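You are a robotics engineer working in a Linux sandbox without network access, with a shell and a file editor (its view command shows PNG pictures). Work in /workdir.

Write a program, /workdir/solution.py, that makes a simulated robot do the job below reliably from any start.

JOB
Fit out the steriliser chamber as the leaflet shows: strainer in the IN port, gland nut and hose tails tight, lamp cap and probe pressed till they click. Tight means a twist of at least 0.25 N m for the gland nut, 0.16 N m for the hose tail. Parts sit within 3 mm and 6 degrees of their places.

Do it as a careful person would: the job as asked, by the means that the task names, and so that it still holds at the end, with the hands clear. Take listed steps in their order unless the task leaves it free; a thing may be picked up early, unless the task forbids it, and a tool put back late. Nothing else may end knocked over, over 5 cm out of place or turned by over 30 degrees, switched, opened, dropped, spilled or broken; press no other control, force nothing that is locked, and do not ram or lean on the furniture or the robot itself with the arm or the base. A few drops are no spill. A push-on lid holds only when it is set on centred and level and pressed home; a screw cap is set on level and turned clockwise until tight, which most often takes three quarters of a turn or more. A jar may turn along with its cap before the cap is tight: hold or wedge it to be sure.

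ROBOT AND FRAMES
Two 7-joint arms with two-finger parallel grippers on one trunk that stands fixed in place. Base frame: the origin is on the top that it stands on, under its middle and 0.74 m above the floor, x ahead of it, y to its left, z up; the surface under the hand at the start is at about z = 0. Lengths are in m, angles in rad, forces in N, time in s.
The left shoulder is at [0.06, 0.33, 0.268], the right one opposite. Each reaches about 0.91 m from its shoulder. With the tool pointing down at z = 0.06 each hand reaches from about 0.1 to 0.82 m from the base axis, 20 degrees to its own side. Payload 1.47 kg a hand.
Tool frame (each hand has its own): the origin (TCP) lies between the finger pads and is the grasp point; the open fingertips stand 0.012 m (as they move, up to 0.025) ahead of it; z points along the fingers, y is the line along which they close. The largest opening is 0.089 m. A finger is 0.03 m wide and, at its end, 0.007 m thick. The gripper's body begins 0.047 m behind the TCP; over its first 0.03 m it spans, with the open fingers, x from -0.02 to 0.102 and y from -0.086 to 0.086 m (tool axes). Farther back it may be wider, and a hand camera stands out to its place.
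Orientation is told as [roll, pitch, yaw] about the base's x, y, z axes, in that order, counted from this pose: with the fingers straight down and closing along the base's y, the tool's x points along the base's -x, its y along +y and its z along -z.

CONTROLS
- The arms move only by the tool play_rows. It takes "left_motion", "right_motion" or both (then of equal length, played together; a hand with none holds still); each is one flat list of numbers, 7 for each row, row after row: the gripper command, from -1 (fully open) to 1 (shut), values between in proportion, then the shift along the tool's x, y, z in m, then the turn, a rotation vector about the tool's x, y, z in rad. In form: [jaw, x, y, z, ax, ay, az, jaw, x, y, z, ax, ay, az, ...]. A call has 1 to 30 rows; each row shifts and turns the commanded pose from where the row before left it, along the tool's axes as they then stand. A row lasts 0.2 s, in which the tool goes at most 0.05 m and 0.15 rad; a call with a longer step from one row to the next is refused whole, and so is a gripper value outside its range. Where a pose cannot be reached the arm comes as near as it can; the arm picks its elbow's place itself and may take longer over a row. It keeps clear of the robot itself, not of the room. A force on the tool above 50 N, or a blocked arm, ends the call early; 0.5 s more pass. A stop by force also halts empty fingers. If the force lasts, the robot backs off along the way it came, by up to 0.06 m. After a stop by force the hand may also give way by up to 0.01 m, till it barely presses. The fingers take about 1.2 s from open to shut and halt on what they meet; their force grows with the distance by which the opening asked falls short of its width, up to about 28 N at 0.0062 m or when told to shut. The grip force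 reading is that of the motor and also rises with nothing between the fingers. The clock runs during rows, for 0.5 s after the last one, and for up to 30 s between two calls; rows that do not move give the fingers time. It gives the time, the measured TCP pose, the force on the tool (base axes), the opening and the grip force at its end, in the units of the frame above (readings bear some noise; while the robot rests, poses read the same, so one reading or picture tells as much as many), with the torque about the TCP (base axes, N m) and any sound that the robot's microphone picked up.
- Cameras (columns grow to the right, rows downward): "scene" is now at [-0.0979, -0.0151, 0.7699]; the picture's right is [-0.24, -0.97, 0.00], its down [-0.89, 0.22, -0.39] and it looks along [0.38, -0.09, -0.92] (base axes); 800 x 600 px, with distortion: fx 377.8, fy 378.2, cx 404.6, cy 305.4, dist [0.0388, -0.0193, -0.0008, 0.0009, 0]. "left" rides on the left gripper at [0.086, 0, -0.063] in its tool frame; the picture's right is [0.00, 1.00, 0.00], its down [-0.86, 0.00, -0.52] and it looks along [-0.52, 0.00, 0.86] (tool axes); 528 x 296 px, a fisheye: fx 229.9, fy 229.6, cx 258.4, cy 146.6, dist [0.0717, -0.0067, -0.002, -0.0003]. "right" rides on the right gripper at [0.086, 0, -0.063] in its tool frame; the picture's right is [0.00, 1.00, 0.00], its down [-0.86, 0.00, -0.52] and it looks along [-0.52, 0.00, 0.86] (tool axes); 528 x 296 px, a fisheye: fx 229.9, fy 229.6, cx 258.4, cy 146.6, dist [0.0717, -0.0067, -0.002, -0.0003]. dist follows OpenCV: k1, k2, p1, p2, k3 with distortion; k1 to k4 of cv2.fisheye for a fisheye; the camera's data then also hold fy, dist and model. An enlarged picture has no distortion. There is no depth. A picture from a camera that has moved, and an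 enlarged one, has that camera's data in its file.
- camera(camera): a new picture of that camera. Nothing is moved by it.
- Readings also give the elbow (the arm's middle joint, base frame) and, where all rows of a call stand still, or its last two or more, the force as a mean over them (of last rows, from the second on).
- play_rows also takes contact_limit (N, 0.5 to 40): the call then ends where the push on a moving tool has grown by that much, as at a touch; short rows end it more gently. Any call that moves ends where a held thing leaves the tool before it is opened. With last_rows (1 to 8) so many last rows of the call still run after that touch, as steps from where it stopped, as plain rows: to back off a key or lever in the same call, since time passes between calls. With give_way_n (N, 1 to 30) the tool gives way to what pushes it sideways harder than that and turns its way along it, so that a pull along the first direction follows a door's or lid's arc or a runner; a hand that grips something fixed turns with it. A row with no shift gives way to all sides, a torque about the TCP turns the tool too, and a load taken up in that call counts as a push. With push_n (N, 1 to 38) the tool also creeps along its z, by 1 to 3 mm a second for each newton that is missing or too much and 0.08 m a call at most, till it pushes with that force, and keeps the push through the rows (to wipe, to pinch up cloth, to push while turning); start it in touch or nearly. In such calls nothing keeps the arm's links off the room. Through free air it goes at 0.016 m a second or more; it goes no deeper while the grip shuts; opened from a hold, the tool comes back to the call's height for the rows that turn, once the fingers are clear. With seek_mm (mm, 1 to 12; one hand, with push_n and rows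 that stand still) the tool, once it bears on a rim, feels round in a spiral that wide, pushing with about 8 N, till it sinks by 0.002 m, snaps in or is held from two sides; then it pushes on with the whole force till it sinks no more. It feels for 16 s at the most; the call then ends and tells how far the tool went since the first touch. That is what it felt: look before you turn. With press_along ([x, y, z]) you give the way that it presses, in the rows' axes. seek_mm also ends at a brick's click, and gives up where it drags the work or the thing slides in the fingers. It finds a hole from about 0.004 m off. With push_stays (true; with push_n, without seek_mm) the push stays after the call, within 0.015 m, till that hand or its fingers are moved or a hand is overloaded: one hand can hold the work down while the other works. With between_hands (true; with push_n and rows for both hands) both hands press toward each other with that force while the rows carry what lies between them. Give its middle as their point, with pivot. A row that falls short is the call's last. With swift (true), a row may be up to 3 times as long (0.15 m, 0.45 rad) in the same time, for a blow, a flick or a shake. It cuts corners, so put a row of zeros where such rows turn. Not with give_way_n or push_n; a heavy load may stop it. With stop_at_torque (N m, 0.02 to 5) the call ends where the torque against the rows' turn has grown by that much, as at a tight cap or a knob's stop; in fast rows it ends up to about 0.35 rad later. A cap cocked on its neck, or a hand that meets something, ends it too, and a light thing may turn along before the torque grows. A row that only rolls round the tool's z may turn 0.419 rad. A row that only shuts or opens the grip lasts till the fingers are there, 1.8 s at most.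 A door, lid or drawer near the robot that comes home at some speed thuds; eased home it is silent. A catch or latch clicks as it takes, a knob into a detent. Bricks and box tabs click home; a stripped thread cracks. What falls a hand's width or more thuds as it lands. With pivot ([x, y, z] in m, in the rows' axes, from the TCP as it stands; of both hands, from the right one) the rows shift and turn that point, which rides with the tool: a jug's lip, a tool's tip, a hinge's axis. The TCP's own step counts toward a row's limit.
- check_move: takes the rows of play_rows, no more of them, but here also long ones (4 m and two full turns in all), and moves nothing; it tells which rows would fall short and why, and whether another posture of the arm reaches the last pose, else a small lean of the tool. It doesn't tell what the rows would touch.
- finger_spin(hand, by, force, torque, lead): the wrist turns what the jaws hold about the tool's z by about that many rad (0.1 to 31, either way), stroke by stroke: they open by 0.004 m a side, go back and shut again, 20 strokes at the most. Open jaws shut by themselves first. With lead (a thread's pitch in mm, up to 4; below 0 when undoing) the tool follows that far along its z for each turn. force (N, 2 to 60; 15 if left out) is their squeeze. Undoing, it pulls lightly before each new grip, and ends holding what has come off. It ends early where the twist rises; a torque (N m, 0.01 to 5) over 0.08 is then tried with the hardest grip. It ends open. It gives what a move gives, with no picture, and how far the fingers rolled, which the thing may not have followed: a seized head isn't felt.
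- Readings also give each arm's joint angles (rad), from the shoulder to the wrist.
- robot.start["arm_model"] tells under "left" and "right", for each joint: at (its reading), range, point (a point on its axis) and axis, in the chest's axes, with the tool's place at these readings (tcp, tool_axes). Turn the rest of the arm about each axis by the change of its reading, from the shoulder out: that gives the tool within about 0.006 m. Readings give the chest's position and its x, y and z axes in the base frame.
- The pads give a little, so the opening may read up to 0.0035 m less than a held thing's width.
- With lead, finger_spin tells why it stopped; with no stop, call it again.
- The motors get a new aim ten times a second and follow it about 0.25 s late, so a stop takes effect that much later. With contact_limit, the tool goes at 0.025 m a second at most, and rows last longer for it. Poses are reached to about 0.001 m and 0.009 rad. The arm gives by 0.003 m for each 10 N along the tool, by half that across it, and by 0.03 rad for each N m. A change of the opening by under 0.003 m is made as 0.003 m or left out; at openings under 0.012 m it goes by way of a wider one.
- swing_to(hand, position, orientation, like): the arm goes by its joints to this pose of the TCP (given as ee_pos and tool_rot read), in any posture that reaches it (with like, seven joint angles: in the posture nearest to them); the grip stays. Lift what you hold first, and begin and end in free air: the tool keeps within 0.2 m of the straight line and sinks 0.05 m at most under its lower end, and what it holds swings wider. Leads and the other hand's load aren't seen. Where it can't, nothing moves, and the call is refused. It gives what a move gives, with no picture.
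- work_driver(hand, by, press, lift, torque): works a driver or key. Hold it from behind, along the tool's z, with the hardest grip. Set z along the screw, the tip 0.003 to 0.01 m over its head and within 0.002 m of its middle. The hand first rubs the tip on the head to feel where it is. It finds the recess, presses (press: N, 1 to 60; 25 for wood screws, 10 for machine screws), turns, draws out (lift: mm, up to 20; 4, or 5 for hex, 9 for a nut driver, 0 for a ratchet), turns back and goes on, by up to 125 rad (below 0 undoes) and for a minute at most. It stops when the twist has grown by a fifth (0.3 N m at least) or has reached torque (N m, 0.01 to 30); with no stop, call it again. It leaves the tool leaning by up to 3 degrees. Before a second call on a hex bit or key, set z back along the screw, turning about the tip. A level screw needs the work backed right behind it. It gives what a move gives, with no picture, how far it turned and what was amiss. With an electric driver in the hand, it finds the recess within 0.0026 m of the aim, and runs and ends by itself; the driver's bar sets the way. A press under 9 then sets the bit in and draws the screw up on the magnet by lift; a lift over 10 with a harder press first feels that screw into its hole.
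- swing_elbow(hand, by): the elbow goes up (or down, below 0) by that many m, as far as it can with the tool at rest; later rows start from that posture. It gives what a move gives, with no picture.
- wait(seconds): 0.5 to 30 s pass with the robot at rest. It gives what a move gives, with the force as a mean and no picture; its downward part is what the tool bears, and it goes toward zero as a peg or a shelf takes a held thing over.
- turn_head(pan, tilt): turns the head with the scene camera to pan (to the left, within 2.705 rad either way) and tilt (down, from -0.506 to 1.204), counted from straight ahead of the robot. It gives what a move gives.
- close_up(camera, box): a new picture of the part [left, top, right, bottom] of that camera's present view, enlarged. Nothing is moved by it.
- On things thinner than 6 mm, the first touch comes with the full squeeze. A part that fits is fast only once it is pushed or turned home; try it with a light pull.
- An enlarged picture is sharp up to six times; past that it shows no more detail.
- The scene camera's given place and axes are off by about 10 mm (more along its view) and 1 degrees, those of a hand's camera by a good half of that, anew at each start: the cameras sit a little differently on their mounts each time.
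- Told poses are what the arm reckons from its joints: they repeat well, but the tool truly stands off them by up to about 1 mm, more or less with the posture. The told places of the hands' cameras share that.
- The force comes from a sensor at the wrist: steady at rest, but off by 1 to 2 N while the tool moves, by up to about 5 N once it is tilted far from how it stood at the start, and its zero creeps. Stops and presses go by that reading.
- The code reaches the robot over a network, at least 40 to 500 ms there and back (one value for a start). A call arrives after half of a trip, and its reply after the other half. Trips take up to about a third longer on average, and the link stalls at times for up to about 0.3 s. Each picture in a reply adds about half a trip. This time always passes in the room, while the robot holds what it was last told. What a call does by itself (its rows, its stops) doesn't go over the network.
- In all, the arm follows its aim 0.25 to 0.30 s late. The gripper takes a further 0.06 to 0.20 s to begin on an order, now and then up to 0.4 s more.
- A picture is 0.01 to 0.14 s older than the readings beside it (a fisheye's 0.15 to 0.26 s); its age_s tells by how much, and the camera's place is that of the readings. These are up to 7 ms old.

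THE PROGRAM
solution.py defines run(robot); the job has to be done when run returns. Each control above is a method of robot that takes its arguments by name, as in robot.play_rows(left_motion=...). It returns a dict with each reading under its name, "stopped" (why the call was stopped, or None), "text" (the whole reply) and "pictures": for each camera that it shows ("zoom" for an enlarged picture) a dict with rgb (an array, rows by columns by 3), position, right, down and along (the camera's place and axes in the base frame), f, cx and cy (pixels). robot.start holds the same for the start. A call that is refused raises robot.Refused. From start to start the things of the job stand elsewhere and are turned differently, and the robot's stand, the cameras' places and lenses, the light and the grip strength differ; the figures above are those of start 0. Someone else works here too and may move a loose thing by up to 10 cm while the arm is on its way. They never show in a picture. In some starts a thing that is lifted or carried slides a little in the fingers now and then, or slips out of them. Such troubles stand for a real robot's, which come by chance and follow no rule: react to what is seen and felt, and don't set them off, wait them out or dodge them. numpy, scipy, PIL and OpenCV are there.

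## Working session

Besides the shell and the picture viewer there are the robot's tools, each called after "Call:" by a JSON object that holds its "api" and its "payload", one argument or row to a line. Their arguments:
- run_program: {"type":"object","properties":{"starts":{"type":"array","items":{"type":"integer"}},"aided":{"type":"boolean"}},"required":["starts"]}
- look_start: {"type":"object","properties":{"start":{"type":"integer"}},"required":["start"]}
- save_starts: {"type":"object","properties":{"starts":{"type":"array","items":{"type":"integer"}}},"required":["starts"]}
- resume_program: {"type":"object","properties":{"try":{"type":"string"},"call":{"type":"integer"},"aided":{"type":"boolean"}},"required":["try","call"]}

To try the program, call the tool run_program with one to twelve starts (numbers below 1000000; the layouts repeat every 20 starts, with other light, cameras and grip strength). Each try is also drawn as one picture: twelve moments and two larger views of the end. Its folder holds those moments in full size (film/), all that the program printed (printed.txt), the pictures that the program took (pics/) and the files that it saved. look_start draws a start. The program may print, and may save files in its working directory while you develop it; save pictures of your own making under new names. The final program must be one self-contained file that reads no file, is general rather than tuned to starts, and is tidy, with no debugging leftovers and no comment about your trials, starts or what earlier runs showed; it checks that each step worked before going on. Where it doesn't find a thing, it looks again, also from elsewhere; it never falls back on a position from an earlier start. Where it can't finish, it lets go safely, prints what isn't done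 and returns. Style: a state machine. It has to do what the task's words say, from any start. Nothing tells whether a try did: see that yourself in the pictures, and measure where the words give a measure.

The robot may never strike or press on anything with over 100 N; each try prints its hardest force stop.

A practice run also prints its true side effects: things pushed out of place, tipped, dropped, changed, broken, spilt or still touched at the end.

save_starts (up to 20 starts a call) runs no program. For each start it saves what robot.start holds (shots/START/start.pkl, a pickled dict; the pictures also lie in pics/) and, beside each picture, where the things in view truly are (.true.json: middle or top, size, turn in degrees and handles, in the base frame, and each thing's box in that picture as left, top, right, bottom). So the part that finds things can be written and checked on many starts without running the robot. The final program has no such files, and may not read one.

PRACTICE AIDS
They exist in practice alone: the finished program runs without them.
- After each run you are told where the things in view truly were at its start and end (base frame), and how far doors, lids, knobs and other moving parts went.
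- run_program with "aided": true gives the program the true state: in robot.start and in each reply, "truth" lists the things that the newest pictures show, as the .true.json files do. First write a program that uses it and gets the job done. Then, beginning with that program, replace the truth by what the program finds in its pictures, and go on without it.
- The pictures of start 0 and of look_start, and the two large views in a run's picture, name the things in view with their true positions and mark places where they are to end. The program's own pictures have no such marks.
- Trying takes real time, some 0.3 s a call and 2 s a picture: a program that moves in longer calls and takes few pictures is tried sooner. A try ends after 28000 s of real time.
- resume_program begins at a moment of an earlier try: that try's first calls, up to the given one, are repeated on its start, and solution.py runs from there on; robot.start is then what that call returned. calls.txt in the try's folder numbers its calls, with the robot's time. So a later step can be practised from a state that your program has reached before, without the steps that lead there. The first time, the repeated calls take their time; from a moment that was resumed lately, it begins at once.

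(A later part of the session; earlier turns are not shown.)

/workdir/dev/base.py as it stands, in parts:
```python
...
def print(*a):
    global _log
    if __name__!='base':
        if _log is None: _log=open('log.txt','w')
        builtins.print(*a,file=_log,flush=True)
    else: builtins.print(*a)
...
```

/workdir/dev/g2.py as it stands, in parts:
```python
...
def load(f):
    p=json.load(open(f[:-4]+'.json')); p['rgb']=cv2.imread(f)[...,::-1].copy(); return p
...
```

```bash
cd /workdir; ls; ls dev runs; cat dev/base.py; cat dev/e8.py; cat dev/mont.py; cat last.sh
```

```text
dev
last.sh
pics
runs
shots
solution.py
start0
dev:
D.pkl
D2.pkl
base.py
e1.py
e2.py
e3.py
e4.py
e5.py
e6.py
e7.py
e8.py
fit1.py
fit2.py
fit3.py
fit4.py
g1.py
g2.py
mont.py

runs:
002_start0
003_start0
004_start0
005_start0
006_start0
006_start20
006_start40
006_start60
007_start0
008_start0
009_start0
010_start0
010_start1
010_start2
010_start3
010_start4
010_start5
010_start6
010_start7
010_start8
010_start9
import math, pickle, time
import numpy as np, cv2
from scipy.spatial.transform import Rotation as Rot
R0=np.diag([-1.,1.,-1.])
def rv(v): return Rot.from_rotvec(v).as_matrix()
def logR(R): return Rot.from_matrix(R).as_rotvec()
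def Rz(a): return rv([0,0,a])
def Ry(a): return rv([0,a,0])
def Rx(a): return rv([a,0,0])
def rpy2R(r): return Rot.from_euler('xyz',r).as_matrix()@R0
def R2rpy(R): return Rot.from_matrix(R@R0).as_euler('xyz')
def down(yaw=0.,pitch=0.): return Rz(yaw)@Ry(pitch)@R0
def camR(p): return np.array([p['right'],p['down'],p['along']],float).T
def project(p,X):
    X=np.atleast_2d(X); c=(X-np.array(p['position']))@camR(p)
    x,y=c[:,0]/c[:,2],c[:,1]/c[:,2]
    m=p.get('model')
    if m=='fisheye':
        r=np.hypot(c[:,0],c[:,1])+1e-12; th=np.arctan2(r,c[:,2]); k=p['dist']
        d=th*(1+k[0]*th**2+k[1]*th**4+k[2]*th**6+k[3]*th**8); x,y=c[:,0]*d/r,c[:,1]*d/r
    elif m=='radial':
        k1,k2,p1,p2,k3=p['dist']; r2=x*x+y*y; s=1+k1*r2+k2*r2*r2+k3*r2**3
        x,y=x*s+2*p1*x*y+p2*(r2+2*x*x),y*s+p1*(r2+2*y*y)+2*p2*x*y
    return np.c_[x*p['f']+p['cx'],y*p.get('fy',p['f'])+p['cy']]
def rays(p,uv):
    uv=np.atleast_2d(np.array(uv,float)); K=np.array([[p['f'],0,p['cx']],[0,p.get('fy',p['f']),p['cy']],[0,0,1]])
    m=p.get('model')
    if m=='fisheye': n=cv2.fisheye.undistortPoints(uv[:,None],K,np.array(p['dist'],float))[:,0]
    elif m=='radial': n=cv2.undistortPoints(uv[:,None],K,np.array(p['dist'],float))[:,0]
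    else: n=(uv-[p['cx'],p['cy']])/p['f']
    return np.c_[n,np.ones(len(n))]@camR(p).T
def onplane(p,uv,z):
    d=rays(p,uv); o=np.array(p['position']); return o+d*((z-o[2])/d[:,2])[:,None]
class Bot:
    def __init__(s,robot):
        s.r=robot; s.last=robot.start; s.jaw={'left':-1.,'right':-1.}; s.n=0; s.pics=[]
    def call(s,name,**k):
        r=getattr(s.r,name)(**k)
        if 'left_ee_pos' in r: s.last=r
        return r
    def pose(s,h): return np.array(s.last[h+'_ee_pos']),rpy2R(s.last[h+'_tool_rot'])
    def rows(s,h,p,R,step=0.045,astep=0.14,start=None,jaw=None):
        p0,Ra=start or s.pose(h); w=logR(Ra.T@R); d=np.array(p)-p0
        n=max(1,int(np.ceil(max(np.linalg.norm(d)/step,np.linalg.norm(w)/astep))))
        out=[]
        for i in range(n):
            Ri=Ra@rv(w*i/n); out.append([s.jaw[h] if jaw is None else jaw,*(Ri.T@d/n),*(w/n)])
        return out
    def play(s,h,rows,**k):
        for i in range(0,len(rows),30):
            r=s.call('play_rows',**{h+'_motion':[float(x) for row in rows[i:i+30] for x in row]},**k)
            if r['stopped']: print('STOP',r['stopped']); break
        return r
    def go(s,h,p,R=None,step=0.045,astep=0.14,**k):
        if R is None: R=s.pose(h)[1]
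        r=s.play(h,s.rows(h,p,R,step,astep),**k); q,Q=s.pose(h)
        print('go',h,np.round(p,4),'err',np.round((q-p)*1e3,1),np.round(logR(Q@R.T),3),'F',r[h+'_contact_force'],'q',r[h+'_joint angles'],'t',r['time'])
        return r
    def grip(s,h,w,n=1):
        s.jaw[h]=float(np.clip(1-2*w/0.0888,-1,1)); r=s.play(h,[[s.jaw[h],0,0,0,0,0,0]]*n)
        print('grip',h,w,r[h+'_grip_width'],r[h+'_finger_force'],'t',r['time']); return r
    def keep(s,cam,p,tag):
        p=dict(p); p['cam']=cam; p['tag']=tag; p['state']={k:v for k,v in s.last.items() if k not in('pictures','text')}; s.pics.append(p); return p
    def pic(s,cam,tag=''):
        r=s.call('camera',camera=cam); s.truth=r.get('truth'); return s.keep(cam,r['pictures'][cam],tag)
    def model(s,cam):
        if cam=='scene': return s.scene
        p=dict(s.r.start['pictures'][cam]); t,R=s.pose(cam)
        a=math.radians(31.1); C=np.array([[0,1,0],[-math.cos(a),0,-math.sin(a)],[-math.sin(a),0,math.cos(a)]]).T
        W=R@C; p.update(position=t+R@[0.086,0,-0.063],right=W[:,0],down=W[:,1],along=W[:,2]); return p
    def zoom(s,cam,X,rad,tag=''):
        m=s.model(cam); uv=project(m,X)[0]; h=rad/np.linalg.norm(np.array(X)-m['position'])*m['f']
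        H,W=m['rgb'].shape[:2]
        box=[int(max(0,uv[0]-h)),int(max(0,uv[1]-h)),int(min(W,uv[0]+h)),int(min(H,uv[1]+h))]
        r=s.call('close_up',camera=cam,box=box); s.truth=r.get('truth'); print('zoom',cam,box,r['text'],r['pictures']['zoom']['rgb'].shape)
        return s.keep(cam,r['pictures']['zoom'],tag)
    def save(s): pickle.dump(s.pics,open('pics.pkl','wb'))
TIP=0.025
def brief(r,h):
    keep=[l for l in r['text'].split('\n') if not l.startswith(('left','right','chest','head','time'))]
    print('   ',r['time'],r['stopped'],'p',r[h+'_ee_pos'],'rot',r[h+'_tool_rot'],'F',r[h+'_contact_force'],'T',r[h+'_wrist_torque'],'w',r[h+'_grip_width'],r[h+'_finger_force'],keep)
def truth(b,*names):
    r=b.call('camera',camera='scene')
    for t in r['truth']:
        if t['name'] in names: print('    TRUE',t['name'],t['centre'],t['yaw'],t['tilt'],t['foot_top_z'])
def press(b,h,d,lim,step=0.004,**k):
    n=int(np.ceil(d/step)); r=b.play(h,[[b.jaw[h],0,0,d/n,0,0,0]]*n,contact_limit=lim,**k); brief(r,h); return r
import builtins
_log=None
def print(*a):
    global _log
    if __name__!='base':
        if _log is None: _log=open('log.txt','w')
        builtins.print(*a,file=_log,flush=True)
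    else: builtins.print(*a)
class Bot2(Bot):
    def __init__(s,robot,start=0):
        super().__init__(robot); s.cmd={h:s.pose(h) for h in('left','right')}
        s.st=pickle.load(open(f'/workdir/shots/{start}/start.pkl','rb'))
        for h in s.jaw: s.jaw[h]=1-2*s.last[h+'_grip_width']/0.0888
    def model(s,cam):
        p=dict(s.st['pictures'][cam]); t,R=s.pose(cam)
        a=math.radians(31.1); C=np.array([[0,1,0],[-math.cos(a),0,-math.sin(a)],[-math.sin(a),0,math.cos(a)]]).T
        W=R@C; p.update(position=t+R@[0.086,0,-0.063],right=W[:,0],down=W[:,1],along=W[:,2]); return p
    def sync(s,h): s.cmd[h]=s.pose(h)
    def go(s,h,p,R=None,step=0.045,astep=0.14,**k):
        if R is None: R=s.cmd[h][1]
        p=np.array(p,float); r=s.play(h,s.rows(h,p,R,step,astep,start=s.cmd[h]),**k); q,Q=s.pose(h)
        e=logR(Q@R.T)
        s.cmd[h]=(p+0.3*(q-p),rv(0.3*e)@R) if np.linalg.norm(q-p)<0.0025 and not r['stopped'] else (q,Q)
        print('go',h,np.round(p,4),'err',np.round((q-p)*1e3,1),np.round(e,3),'F',r[h+'_contact_force'],'q',r[h+'_joint angles'],'t',r['time'])
        return r
    def zoom(s,cam,X,rad,tag=''):
        m=s.model(cam); uv=project(m,X)[0]; h=rad/np.linalg.norm(np.array(X)-m['position'])*m['f']
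        H,W=m['rgb'].shape[:2]
        box=[int(max(0,uv[0]-h)),int(max(0,uv[1]-h)),int(min(W,uv[0]+h)),int(min(H,uv[1]+h))]
        r=s.call('close_up',camera=cam,box=box); p=s.keep(cam,r['pictures']['zoom'],tag); p['truth']=r.get('truth'); s.save()
        print('zoom',tag,[(t['name'],t['centre'],t['yaw'],t['tilt']) for t in r.get('truth') or [] if np.linalg.norm(np.array(t['centre'])-X)<0.06])
        return p
    def do(s,name,h,**k):
        r=s.call(name,hand=h,**k); brief(r,h); s.sync(h); return r
    def raw(s,h,rows,**k):
        r=s.play(h,[[s.jaw[h],*x] for x in rows],**k); brief(r,h); s.sync(h); return r
    def press(s,h,d,lim,step=0.004,**k):
        n=int(np.ceil(d/step)); return s.raw(h,[[0,0,d/n,0,0,0]]*n,contact_limit=lim,**k)
def find_plate(p):
    xs=np.arange(0.1,0.6,0.002); ys=np.arange(-0.5,0.4,0.002); X,Y=np.meshgrid(xs,ys,indexing='ij')
    uv=project(p,np.c_[X.ravel(),Y.ravel(),np.full(X.size,0.01)]).reshape(X.shape+(2,)).astype(np.float32)
    im=cv2.remap(p['rgb'],uv[...,0],uv[...,1],cv2.INTER_LINEAR).astype(np.float32).min(2)
    k=np.zeros((68+16,115+16),np.float32)-1; k[8:-8,8:-8]=0; k/=-k.sum(); k2=np.zeros_like(k); k2[8:-8,8:-8]=1; k2[14:-14,14:-14]=0; k+=k2/k2.sum()
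    s=cv2.filter2D(im,-1,k); i,j=np.unravel_index(s.argmax(),s.shape); return np.array([xs[i]+0.0175,ys[j],0])
def cyl(b,h,p,yaw,pitch=0):
    b.go(h,p,down(yaw,pitch))
def run(robot):
    b=Bot2(robot); b.st=robot.start; sg={'left':1,'right':-1}
    def both(P):
        rows={h:b.rows(h,*P[h],start=b.cmd[h]) for h in P}; n=max(len(r) for r in rows.values())
        for h in P:
            rows[h]+= [[b.jaw[h],0,0,0,0,0,0]]*(n-len(rows[h])); b.cmd[h]=(np.array(P[h][0],float),P[h][1])
        b.call('play_rows',**{h+'_motion':[float(x) for r in rows[h] for x in r] for h in P})
    def box(cam,bx,tag):
        r=b.call('close_up',camera=cam,box=[int(x) for x in bx]); p=b.keep(cam,r['pictures']['zoom'],tag); p['truth']=r.get('truth')
    both({h:([0.36,0.5*sg[h],0.36],down(0,0.5)) for h in sg})
    for h in sg:
        b.pic(h,'survey'); box(h,[130,100,398,296],'fingers')
    sc=b.pic('scene','survey'); sc['truth']=b.truth
    C=find_plate(sc); print('plate',C)
    def sz(X,rad,tag):
        uv=project(sc,X)[0]; k=rad/np.linalg.norm(np.array(X)-sc['position'])*sc['f']
        if 0<uv[0]<800 and 0<uv[1]<600: box('scene',[max(0,uv[0]-k),max(0,uv[1]-k),min(800,uv[0]+k),min(600,uv[1]+k)],tag)
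    sz(C+[0,0,0.03],0.16,'chamber')
    for t in sc['truth']:
        if t['name'] in('hose tail','lamp cap','temperature probe','inlet strainer'): sz(t['centre'],0.06,t['name'])
        if t['name']=='lamp block': sz(np.array(t['centre'])+[0,0,0.03],0.14,t['name'])
    for h in sg:
        b.jaw[h]=1-2*0.03/0.0888
        for k,(yaw,pitch,d) in enumerate([(0,0.5,0.3),(1.3*sg[h],0,0.24)]):
            R=down(yaw,pitch); al=R@np.array([-0.517,0,0.856]); p=C+[0,0,0.05]-al*d-R@[0.086,0,-0.063]
            b.go(h,p,R); b.zoom(h,C+[0,0,0.04],0.13,'cal')
            if k==0: box(h,[200,150,320,296],'fingers'); b.pic(h,'survey')
            b.jaw[h]=1-2*0.01/0.0888
        box(h,[200,150,320,296],'fingers'); b.pic(h,'survey')
        b.go(h,[0.3,0.4*sg[h],0.3],down(1.5*sg[h]))
    b.go('right',[0.3,-0.4,0.3],down(-1.5,-0.6)); b.pic('right','mast')
    b.save()
import sys,pickle,cv2,numpy as np
def mont(ims,out,cols=3,size=None,labels=None):
    H=max(i.shape[0] for i in ims); W=max(i.shape[1] for i in ims)
    if size: H=W=size
    rows=(len(ims)+cols-1)//cols
    M=np.zeros((rows*H,cols*W,3),np.uint8)
    for k,im in enumerate(ims):
        if size:
            s=size/max(im.shape[:2]); im=cv2.resize(im,None,fx=s,fy=s,interpolation=cv2.INTER_AREA)
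        im=np.ascontiguousarray(im[:H,:W]).copy()
        if im.ndim==2: im=cv2.cvtColor(im,cv2.COLOR_GRAY2RGB)
        cv2.putText(im,str(labels[k] if labels else k),(4,16),0,0.55,(255,255,0),2)
        y,x=k//cols*H,k%cols*W; M[y:y+im.shape[0],x:x+im.shape[1]]=im
    cv2.imwrite(out,M[...,::-1])
if __name__=='__main__':
    P=pickle.load(open(sys.argv[1],'rb')); idx=eval(sys.argv[2]) if sys.argv[2]!='all' else range(len(P))
    idx=list(idx)
    mont([P[i]['rgb'] for i in idx],'/workdir/pics/m.png',int(sys.argv[3]) if len(sys.argv)>3 else 3,int(sys.argv[4]) if len(sys.argv)>4 else None,[f"{i} {P[i].get('tag','')}" for i in idx])
#!/bin/bash
cd /workdir; date; d=$(ls -d runs/*|tail -1); echo $d; sed -e 's/; the commanded pose now lies on the row.s line, as far along as the tool got//g' -e 's/the force on the tool changed by as much as was asked/TOUCH/g' $d/log.txt | grep -v '^STOP' | grep -v "${1:-^go}" | cut -c1-700; tail -1 $d/calls.txt; cd dev; python3 mont.py ../$d/pics.pkl all ${2:-4} ${3:-320}
```

View /workdir/start0/pics/000_scene.png

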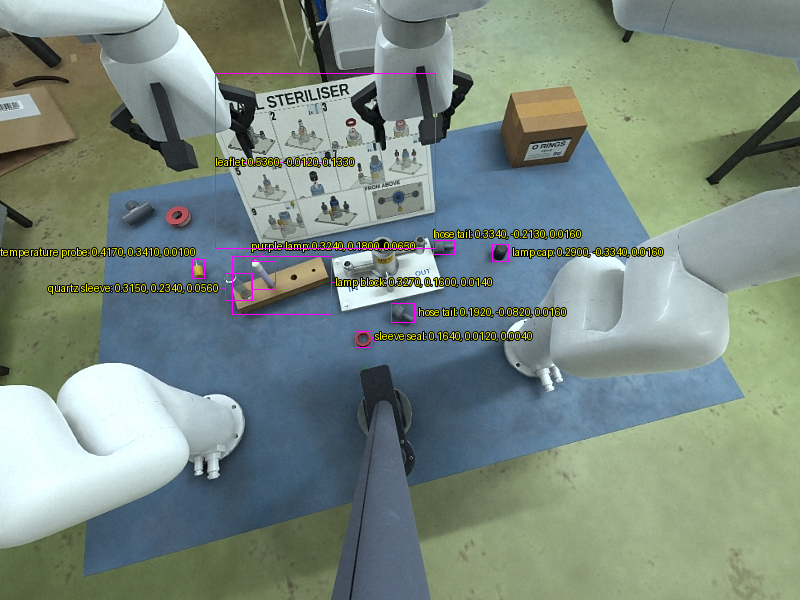

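```bash
cd /workdir/dev; python3 -c "
import pickle
P=pickle.load(open('../runs/010_start0/pics.pkl','rb'))
for i,p in enumerate(P): print(i,p['cam'],p['tag'],p['rgb'].shape,round(p['f']),p.get('model'))
"; python3 mont.py ../runs/010_start0/pics.pkl all 6 300
```

```text
0 left survey (296, 528, 3) 230 fisheye
1 left fingers (528, 528, 3) 358 None
2 right survey (296, 528, 3) 230 fisheye
3 right fingers (528, 528, 3) 358 None
4 scene survey (600, 800, 3) 378 radial
5 scene chamber (602, 800, 3) 1620 None
6 scene inlet strainer (602, 800, 3) 3868 None
7 scene lamp cap (602, 800, 3) 4567 None
8 scene hose tail (602, 800, 3) 4567 None
9 scene hose tail (602, 800, 3) 4064 None
10 scene temperature probe (602, 800, 3) 4979 None
11 left cal (528, 528, 3) 568 None
12 left fingers (528, 528, 3) 717 None
13 left survey (296, 528, 3) 230 fisheye
14 left cal (528, 528, 3) 427 None
15 left fingers (528, 528, 3) 717 None
16 left survey (296, 528, 3) 230 fisheye
17 right cal (528, 528, 3) 566 None
18 right fingers (528, 528, 3) 717 None
19 right survey (296, 528, 3) 230 fisheye
20 right cal (528, 528, 3) 428 None
21 right fingers (528, 528, 3) 717 None
22 right survey (296, 528, 3) 230 fisheye
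23 right mast (296, 528, 3) 230 fisheye
```

View /workdir/pics/m.png

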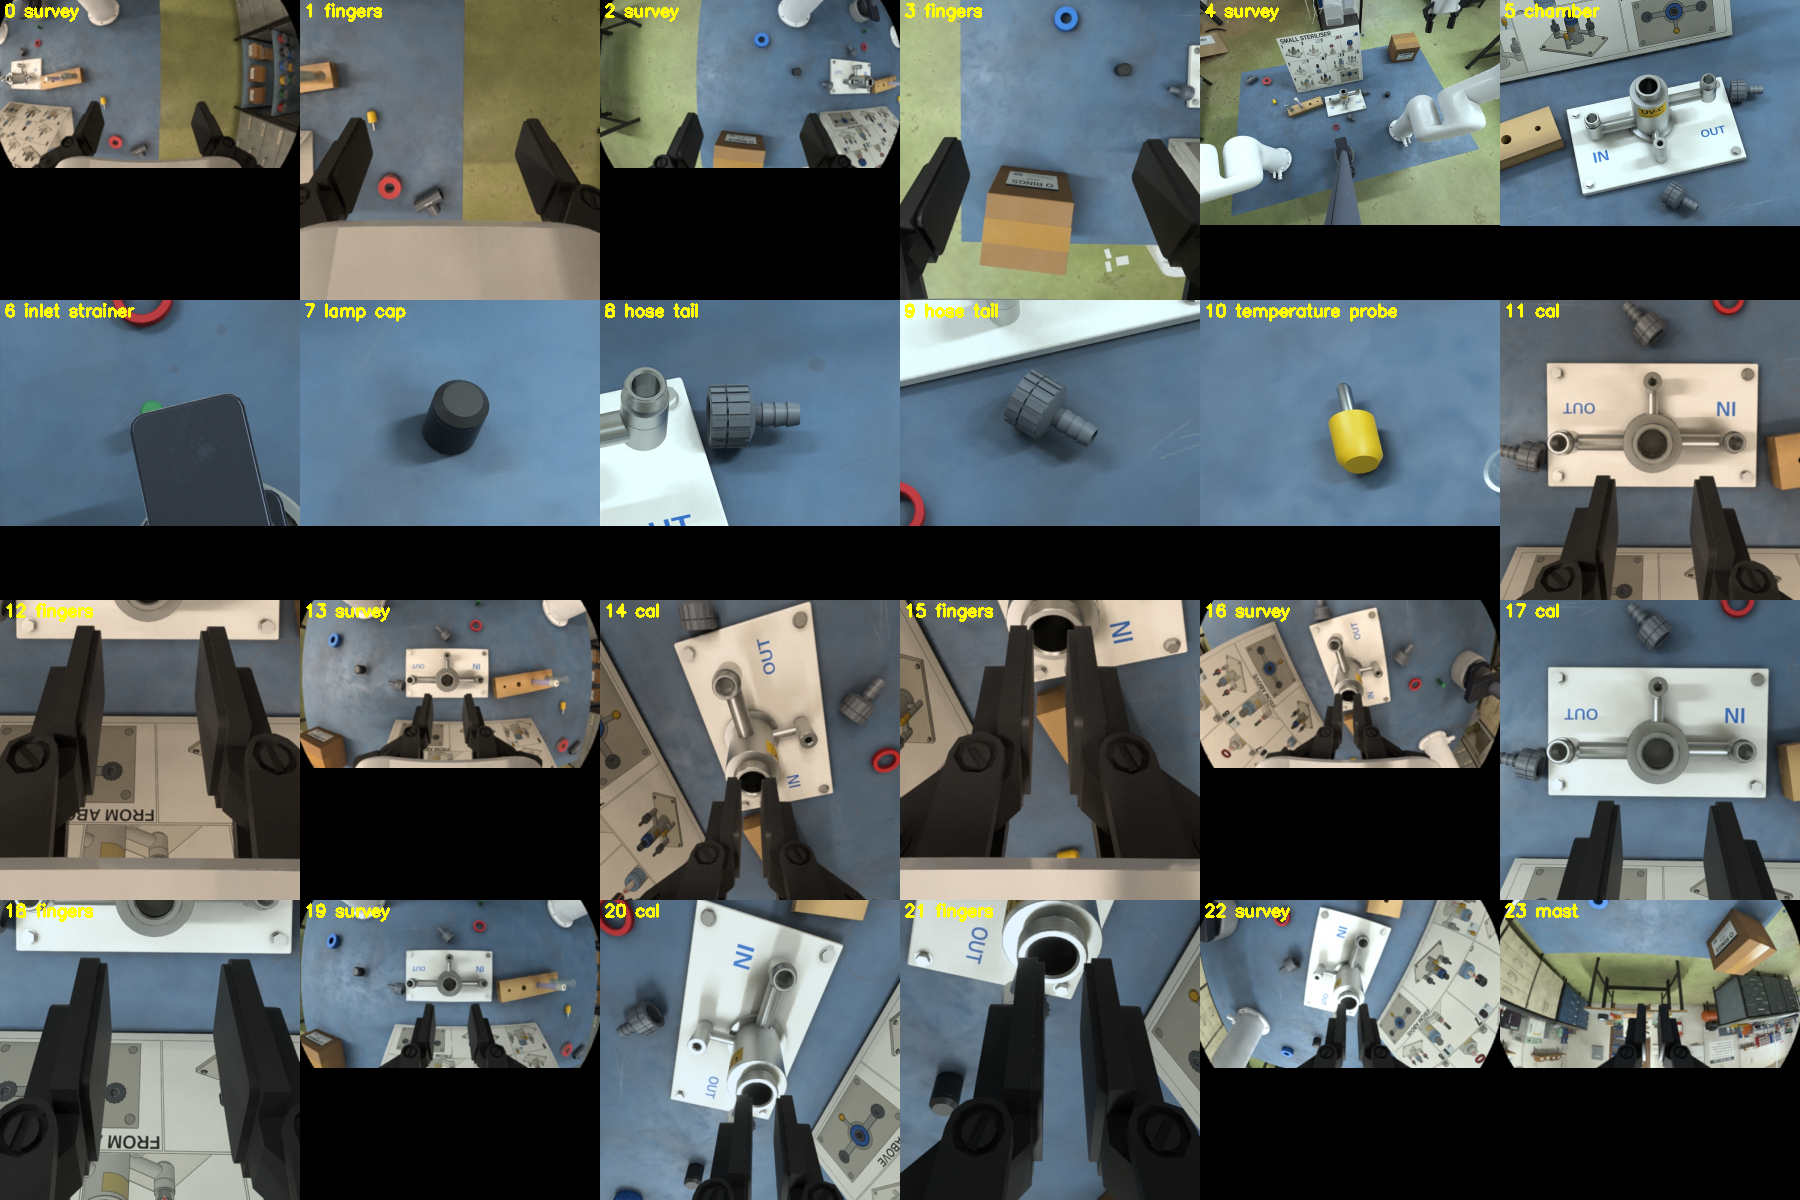

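```bash
cd /workdir; cat dev/e7.py; echo ------; cat dev/e6.py; echo -----; cat runs/009_start0/log.txt | cut -c1-400; tail -30 runs/009_start0/calls.txt | cut -c1-200; python3 -c "
import json
d=json.load(open('shots/0/pics/000_scene.true.json')) if False else None
import glob
print(glob.glob('shots/0/*')); print(glob.glob('shots/0/pics/*'))
"
```

```text
def run(robot):
    b=Bot2(robot); h='right'; b.jaw[h]=1
    C=np.array([0.3200,-0.0724,0]); off=np.array([0.0003,-0.002,0])
    R=down(-1.6)
    b.go(h,C+[0.001,0.0,0.152],R)
    b.press(h,0.012,3,0.001); b.zoom(h,C+[0,0,0.11],0.03,'on')
    b.go(h,C+[0,0,0.165],R); b.zoom(h,C+[0,0,0.11],0.03,'left')
    b.grip(h,0.065)
    N=np.array([0.204,-0.402,0])+off; R=down(-1.6)
    b.go(h,[0.27,-0.35,0.15],R); b.go(h,N+[0,0,0.1],R); b.zoom(h,N+[0,0,0.01],0.04,'nut')
    b.go(h,N+[0,0,0.006+0.0226],R); b.grip(h,0.0)
    b.go(h,N+[0,0,0.15],R);  b.zoom(h,N+[0,0,0.135],0.04,'nut')
    b.go(h,[0.27,-0.35,0.18],R); b.go(h,C+[0.001,0,0.16],R); b.zoom(h,C+[0,0,0.125],0.045,'over')
    b.press(h,0.04,4,0.003); b.zoom(h,C+[0,0,0.11],0.04,'on')
------
def run(robot):
    b=Bot2(robot); h='right'; b.jaw[h]=1-2*0.0318/0.0888
    C=np.array([0.3200,-0.0724,0]); off=np.array([0.0003,-0.002,0])
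    R=down(-1.0)
    b.go(h,C+[0.0015,0.0003,0.148],R); b.zoom(h,C+[0,0,0.115],0.03,'over')
    b.press(h,0.02,4,0.002); b.zoom(h,C+[0,0,0.11],0.03,'on')
    b.grip(h,0.042); b.go(h,C+[0,0,0.16],R); b.zoom(h,C+[0,0,0.11],0.03,'left')
    b.grip(h,0.065)
    b.go(h,[0.28,-0.25,0.18],down(-1.3))
    N=np.array([0.183,-0.458,0])+off; R=down(-1.6)
    b.go(h,[0.24,-0.42,0.15],R); b.go(h,N+[0,0,0.1],R)
    b.go(h,N+[0,0,0.006+0.0226],R); b.grip(h,0.0)
    b.go(h,N+[0,0,0.15],R);  b.zoom(h,N+[0,0,0.135],0.04,'nut')
    b.go(h,[0.27,-0.35,0.18],R); b.go(h,C+[0.001,0,0.16],R); b.zoom(h,C+[0,0,0.125],0.045,'over')
-----
go right [ 0.321  -0.0724  0.152 ] err [-0.6 -0.9 -0.5] [ 0.     0.    -0.002] F [0.1, 0.6, 0.0] q [0.962, -0.246, -0.182, 2.531, -0.058, 0.853, -0.716] t 78.4
STOP stopped in row 12 (right hand): the force on the tool changed by as much as was asked; the commanded pose now lies on the row's line, as far along as the tool got
    81.5 stopped in row 12 (right hand): the force on the tool changed by as much as was asked; the commanded pose now lies on the row's line, as far along as the tool got p [0.321, -0.0733, 0.1422] rot [0.0, 0.0, -1.602] F [-0.1, 0.1, 0.8] T [0.0, -0.01, 0.0] w 0.0 22.4 ["stopped in row 12 (right hand): the force on the tool changed by as much as was asked; the commanded pose now lies on the row'
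zoom on [('quartz sleeve', [0.32, -0.071, 0.068], -83.0, 0), ('sleeve seal', [0.319, -0.07, 0.109], -83.0, 0)]
go right [ 0.32   -0.0724  0.165 ] err [-0.8  0.2  0.1] [ 0.002 -0.002 -0.002] F [-0.1, 0.3, 0.1] q [0.958, -0.272, -0.171, 2.512, -0.059, 0.899, -0.71] t 82.9
zoom left [('quartz sleeve', [0.32, -0.071, 0.068], -83.0, 0), ('sleeve seal', [0.319, -0.07, 0.109], -83.0, 0)]
grip right 0.065 0.0653 0.0 t 85.5
go right [ 0.27 -0.35  0.15] err [ 1.2 -0.1  0.4] [0. 0. 0.] F [0.0, 0.4, 0.2] q [0.421, -1.04, -0.525, 2.953, -0.48, 1.206, -1.223] t 88.5
go right [ 0.2043 -0.404   0.1   ] err [ 1.5  0.2 -0.2] [ 0.005 -0.004 -0.001] F [0.0, 0.3, 0.2] q [0.087, -1.438, -0.801, 3.161, -0.798, 1.421, -1.442] t 89.9
zoom nut [('gland nut', [0.204, -0.402, 0.011], 148.0, 0)]
go right [ 0.2043 -0.404   0.0286] err [ 1.4 -0.1 34.8] [0.002 0.002 0.001] F [0.2, 0.2, -0.1] q [0.342, -2.021, -1.389, 3.163, -1.377, 2.018, -1.176] t 91.6
grip right 0.0 0.0 22.6 t 93.4
go right [ 0.2043 -0.404   0.15  ] err [-0.3 -0.1  0.2] [0.    0.    0.001] F [0.4, 0.2, 0.0] q [0.536, -1.761, -0.801, 2.995, -0.829, 1.861, -1.115] t 94.7
zoom nut []
go right [ 0.27 -0.35  0.18] err [-1.3 -0.6 -0.6] [ 0.     0.    -0.001] F [0.0, 0.4, 0.0] q [0.901, -1.396, -0.778, 2.84, -0.764, 1.613, -0.852] t 97.3
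go right [ 0.321  -0.0724  0.16  ] err [-0.5  0.   0. ] [-0.003  0.     0.   ] F [0.3, 0.4, 0.2] q [1.778, -0.44, -0.958, 2.494, -0.44, 0.965, -0.41] t 99.5
zoom over [('quartz sleeve', [0.32, -0.071, 0.068], -83.0, 0), ('sleeve seal', [0.319, -0.07, 0.109], -83.0, 0)]
STOP stopped in row 8 (right hand): the force on the tool changed by as much as was asked; the commanded pose now lies on the row's line, as far along as the tool got
    102.4 stopped in row 8 (right hand): the force on the tool changed by as much as was asked; the commanded pose now lies on the row's line, as far along as the tool got p [0.3206, -0.0723, 0.1423] rot [0.0, 0.0, -1.601] F [0.1, 0.2, 0.7] T [0.0, 0.01, -0.01] w 0.0 22.1 ["stopped in row 8 (right hand): the force on the tool changed by as much as was asked; the commanded pose now lies on the row'
zoom on [('quartz sleeve', [0.32, -0.071, 0.068], -83.0, 0), ('sleeve seal', [0.32, -0.07, 0.109], -83.0, 0)]
40 59.7 s close_up
41 61.4 s play_rows
42 64.0 s play_rows
43 65.6 s play_rows
44 67.5 s play_rows
45 69.2 s play_rows
46 71.2 s play_rows
47 72.6 s play_rows
48 72.9 s close_up
49 74.7 s play_rows
50 76.8 s play_rows
51 77.1 s close_up
52 78.4 s play_rows
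53 81.5 s play_rows
54 81.8 s close_up
55 82.9 s play_rows
56 83.2 s close_up
57 85.5 s play_rows
58 88.5 s play_rows
59 89.9 s play_rows
60 90.1 s close_up
61 91.6 s play_rows
62 93.4 s play_rows
63 94.7 s play_rows
64 95.0 s close_up
65 97.3 s play_rows
66 99.5 s play_rows
67 99.8 s close_up
68 102.4 s play_rows
69 102.6 s close_up
['shots/0/start.pkl', 'shots/0/pics']
['shots/0/pics/000_scene.png', 'shots/0/pics/000_left.json', 'shots/0/pics/000_left.png', 'shots/0/pics/000_scene.json', 'shots/0/pics/000_scene.true.json', 'shots/0/pics/000_right.true.json', 'shots/0/pics/000_right.png', 'shots/0/pics/000_left.true.json', 'shots/0/pics/000_right.json']
```

```bash
cd /workdir; python3 -c "
import pickle,json
P=pickle.load(open('runs/010_start0/pics.pkl','rb'))
for t in P[4]['truth']: print(t)
"; ls pics
```

```text
{'name': 'quartz sleeve', 'centre': [0.315, 0.234, 0.056], 'size': [0.022, 0.022, 0.1], 'yaw': -81.0, 'tilt': 0, 'foot_top_z': [0.006, 0.106]}
{'name': 'sleeve seal', 'centre': [0.164, 0.012, 0.004], 'size': [0.033, 0.033, 0.008], 'yaw': -90.0, 'tilt': 0, 'foot_top_z': [0.0, 0.008]}
{'name': 'purple lamp', 'centre': [0.324, 0.18, 0.065], 'size': [0.015, 0.015, 0.119], 'yaw': -81.0, 'tilt': 0, 'foot_top_z': [0.006, 0.125]}
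{'name': 'inlet strainer', 'centre': [0.093, 0.019, 0.016], 'size': [0.012, 0.012, 0.032], 'yaw': 146.0, 'tilt': 0, 'foot_top_z': [0.0, 0.032]}
{'name': 'gland nut', 'centre': [0.183, -0.458, 0.011], 'size': [0.05, 0.05, 0.022], 'yaw': 147.0, 'tilt': 0, 'foot_top_z': [0.0, 0.022]}
{'name': 'lamp cap', 'centre': [0.29, -0.334, 0.016], 'size': [0.028, 0.028, 0.031], 'yaw': 112.0, 'tilt': 0, 'foot_top_z': [0.0, 0.031]}
{'name': 'hose tail', 'centre': [0.334, -0.213, 0.016], 'size': [0.032, 0.032, 0.046], 'yaw': -102.0, 'tilt': 90, 'foot_top_z': [0.0, 0.032]}
{'name': 'hose tail', 'centre': [0.192, -0.082, 0.016], 'size': [0.032, 0.032, 0.046], 'yaw': -137.0, 'tilt': 90, 'foot_top_z': [0.0, 0.032]}
{'name': 'temperature probe', 'centre': [0.417, 0.341, 0.01], 'size': [0.019, 0.019, 0.045], 'yaw': 9.0, 'tilt': 90, 'foot_top_z': [0.0, 0.019]}
{'name': 'parts box', 'centre': [0.58, -0.53, 0.058], 'size': [0.15, 0.13, 0.115], 'yaw': -96.0, 'tilt': 0, 'foot_top_z': [0.0, 0.115]}
{'name': 'pipe tee', 'centre': [0.608, 0.474, 0.013], 'size': [0.064, 0.046, 0.027], 'yaw': -60.0, 'tilt': 0, 'foot_top_z': [0.0, 0.027]}
{'name': 'thread tape', 'centre': [0.57, 0.38, 0.008], 'size': [0.052, 0.049, 0.016], 'yaw': -90.0, 'tilt': 0, 'foot_top_z': [0.0, 0.016]}
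m.png
m0.png
m10.png
```

```bash
cd /workdir; python3 -c "
import pickle,json,numpy as np
s=pickle.load(open('shots/0/start.pkl','rb'))
print([k for k in s])
m=s['arm_model']
print(m.keys() if isinstance(m,dict) else type(m))
print(json.dumps(m['right'])[:1800])
print(json.dumps(m['left'])[:1800])
print({k:v for k,v in s.items() if k.startswith('chest') or k.startswith('head')})
"
python3 - <<'E'
import json,glob,numpy as np
for s in range(20):
    T={}
    for c in('scene','left','right'):
        d=json.load(open(f'/workdir/shots/{s}/pics/000_{c}.true.json'))
        d=d if isinstance(d,list) else d.get('things',d)
        for t in d:
            ce=t.get('centre') or t.get('middle') or t.get('top')
            T[(t['name'],round(ce[0],2),round(ce[1],2))]=t
    out=[]
    for (n,x,y),t in T.items():
        if n in('parts box','pipe tee','thread tape','leaflet','quartz sleeve','purple lamp'): continue
        r=min(np.hypot(x-0.06,y-0.33),np.hypot(x-0.06,y+0.33))
        out.append(f"{n.split()[-1][:5]}({x:.2f},{y:.2f}){'!%.2f'%r if r<0.2 else ''}")
    print(s,' '.join(out))
E
```

```text
['stopped', 'text', 'time', 'left_ee_pos', 'left_tool_rot', 'left_contact_force', 'left_wrist_torque', 'left_grip_width', 'left_finger_force', 'left_joint angles', 'left_elbow', 'right_ee_pos', 'right_tool_rot', 'right_contact_force', 'right_wrist_torque', 'right_grip_width', 'right_finger_force', 'right_joint angles', 'right_elbow', 'chest position', 'chest axes', 'head pan, tilt', 'pictures', 'arm_model']
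dict_keys(['left', 'right'])
{"at": [1.07041, -0.45064, -0.40893, 2.1499, -0.17628, 1.41267, -2.41344], "range": [[-3.05433, 3.05433], [-2.02458, 2.05949], [-3.05433, 3.05433], [-0.05236, 3.15905], [-3.05433, 3.05433], [-1.65806, 3.10669], [-3.05433, 3.05433]], "point": [[0.06, -0.33, 0.0], [0.06, -0.33, 0.0], [-0.0012, -0.442, 0.2638], [0.0379, -0.4139, 0.2848], [0.3087, -0.1914, 0.306], [0.3087, -0.1914, 0.306], [0.3655, -0.141, 0.2089]], "axis": [[0.0, 0.0, 1.0], [-0.8774, 0.4798, 0.0], [-0.209, -0.3822, 0.9002], [-0.6333, 0.7542, 0.1732], [0.738, 0.656, -0.1581], [-0.6644, 0.7474, 0.0], [-0.0005, -0.0004, -1.0]], "slides": [false, false, false, false, false, false, false], "tcp": [0.3654, -0.141, 0.0591], "tool_axes": [[-1.0, 0.0015, 0.0005], [0.0015, 1.0, -0.0004], [-0.0005, -0.0004, -1.0]]}
{"at": [1.06395, -0.46548, -0.39706, 2.06647, -0.17401, 1.51111, -2.42444], "range": [[-3.05433, 3.05433], [-2.02458, 2.05949], [-3.05433, 3.05433], [-0.05236, 3.15905], [-3.05433, 3.05433], [-1.65806, 3.10669], [-3.05433, 3.05433]], "point": [[0.06, 0.33, 0.0], [0.06, 0.33, 0.0], [-0.0038, 0.445, 0.2619], [0.0349, 0.417, 0.2836], [0.3051, 0.1997, 0.3389], [0.3051, 0.1997, 0.3389], [0.3623, 0.1498, 0.2418]], "axis": [[0.0, 0.0, -1.0], [0.8743, 0.4854, 0.0], [0.2179, -0.3924, -0.8936], [0.6385, 0.7498, -0.1736], [-0.7529, 0.6553, 0.0609], [0.6565, 0.7543, -0.0007], [0.0015, -0.0004, 1.0]], "slides": [false, false, false, false, false, false, false], "tcp": [0.3621, 0.1499, 0.092], "tool_axes": [[-1.0, -0.001, 0.0015], [-0.001, 1.0, 0.0004], [-0.0015, 0.0004, -1.0]]}
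{'chest position': [0.0, 0.0001, 0.268], 'chest axes': [[1.0, -0.0002, 0.0], [0.0002, 1.0, 0.0], [0.0, 0.0, 1.0]], 'head pan, tilt': [-0.239, 1.171]}
0 seal(0.16,0.01) strai(0.09,0.02) nut(0.18,-0.46)!0.18 cap(0.29,-0.33) tail(0.33,-0.21) tail(0.19,-0.08) probe(0.42,0.34) block(0.33,0.16)
1 seal(0.20,-0.05) strai(0.22,0.13) nut(0.38,-0.28) cap(0.44,-0.19) tail(0.08,-0.09) tail(0.32,-0.36) probe(0.22,0.01) block(0.35,0.23)
2 seal(0.09,-0.05) strai(0.17,0.11) nut(0.26,-0.23) cap(0.17,-0.14) tail(0.03,-0.09) tail(0.29,-0.33) probe(0.12,0.12) block(0.27,0.17)
3 seal(0.47,0.03) strai(0.47,-0.06) nut(0.25,-0.17) cap(0.32,-0.42) tail(0.30,-0.25) tail(0.40,-0.32) probe(0.15,0.04) block(0.39,0.18)
4 seal(0.24,-0.14) strai(0.28,0.20) nut(0.26,-0.34) cap(0.19,-0.39)!0.14 tail(0.41,-0.37) tail(0.44,-0.08) probe(0.19,0.07) block(0.36,0.14)
5 seal(0.33,-0.50) strai(0.17,-0.02) nut(0.33,-0.32) cap(0.17,-0.52) tail(0.18,-0.45)!0.17 tail(0.21,-0.33)!0.15 probe(0.35,0.04) block(0.24,0.13)
6 seal(0.23,-0.24)!0.19 strai(0.32,0.39) nut(0.24,-0.32)!0.18 cap(0.15,-0.38)!0.10 tail(0.05,-0.14)!0.19 tail(0.41,-0.20) probe(0.21,0.17) block(0.34,0.25)
7 seal(0.17,-0.29)!0.12 strai(0.38,0.08) nut(0.32,-0.51) cap(0.12,-0.43)!0.12 tail(0.27,-0.26) tail(0.16,-0.16)!0.20 probe(0.34,0.26) block(0.18,0.16)
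8 seal(0.17,-0.30)!0.11 strai(0.22,-0.09) nut(0.12,-0.21)!0.13 cap(0.38,-0.46) tail(0.43,-0.31) tail(0.34,-0.57) probe(0.24,0.08) block(0.37,0.19)
9 seal(0.51,-0.50) strai(0.48,0.01) nut(0.41,-0.32) cap(0.35,-0.60) tail(0.16,-0.21)!0.16 tail(0.25,-0.33)!0.19 probe(0.26,-0.12) block(0.31,0.05)
10 seal(0.44,0.12) strai(0.51,0.27) nut(0.12,-0.19)!0.15 cap(0.24,-0.33)!0.18 tail(0.14,-0.08) tail(0.28,-0.08) probe(0.19,0.10) block(0.33,0.37)
11 seal(0.15,-0.29)!0.10 strai(0.20,0.02) nut(0.40,-0.10) cap(0.39,-0.39) tail(0.21,-0.07) tail(0.22,-0.18) probe(0.40,0.10) block(0.28,0.18)
12 seal(0.20,-0.31)!0.14 strai(0.51,0.08) nut(0.43,-0.29) cap(0.33,-0.25) tail(0.35,-0.58) tail(0.14,-0.46)!0.15 probe(0.16,-0.16)!0.20 block(0.34,0.13)
13 seal(0.52,-0.35) strai(0.47,-0.08) nut(0.28,-0.41) cap(0.31,-0.34) tail(0.21,-0.05) tail(0.43,-0.21) probe(0.56,0.24) block(0.26,0.14)
14 seal(0.21,-0.31)!0.15 strai(0.16,0.21)!0.16 nut(0.16,-0.11) cap(0.38,-0.34) tail(0.15,0.05) tail(0.40,-0.10) probe(0.27,0.10) block(0.35,0.19)
15 seal(0.46,-0.02) strai(0.27,0.07) nut(0.20,-0.32)!0.14 cap(0.32,-0.17) tail(0.42,-0.16) tail(0.33,-0.28) probe(0.54,0.26) block(0.41,0.22)
16 seal(0.16,-0.15) strai(0.45,0.24) nut(0.17,-0.28)!0.12 cap(0.43,-0.06) tail(0.34,-0.08) tail(0.28,-0.19) probe(0.24,0.04) block(0.28,0.28)
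17 seal(0.44,-0.49) strai(0.17,-0.02) nut(0.33,-0.38) cap(0.10,-0.22)!0.12 tail(0.17,-0.18)!0.19 tail(0.26,-0.57) probe(0.17,0.16) block(0.35,0.08)
18 seal(0.24,0.20) strai(0.27,0.29) nut(0.38,-0.17) cap(0.09,-0.11) tail(0.16,-0.11) tail(0.21,-0.26)!0.17 probe(0.25,-0.12) block(0.33,0.34)
19 seal(0.23,-0.05) strai(0.25,-0.11) nut(0.19,-0.54) cap(0.32,-0.48) tail(0.15,-0.12) tail(0.27,-0.19) probe(0.44,-0.18) block(0.33,0.05)
```

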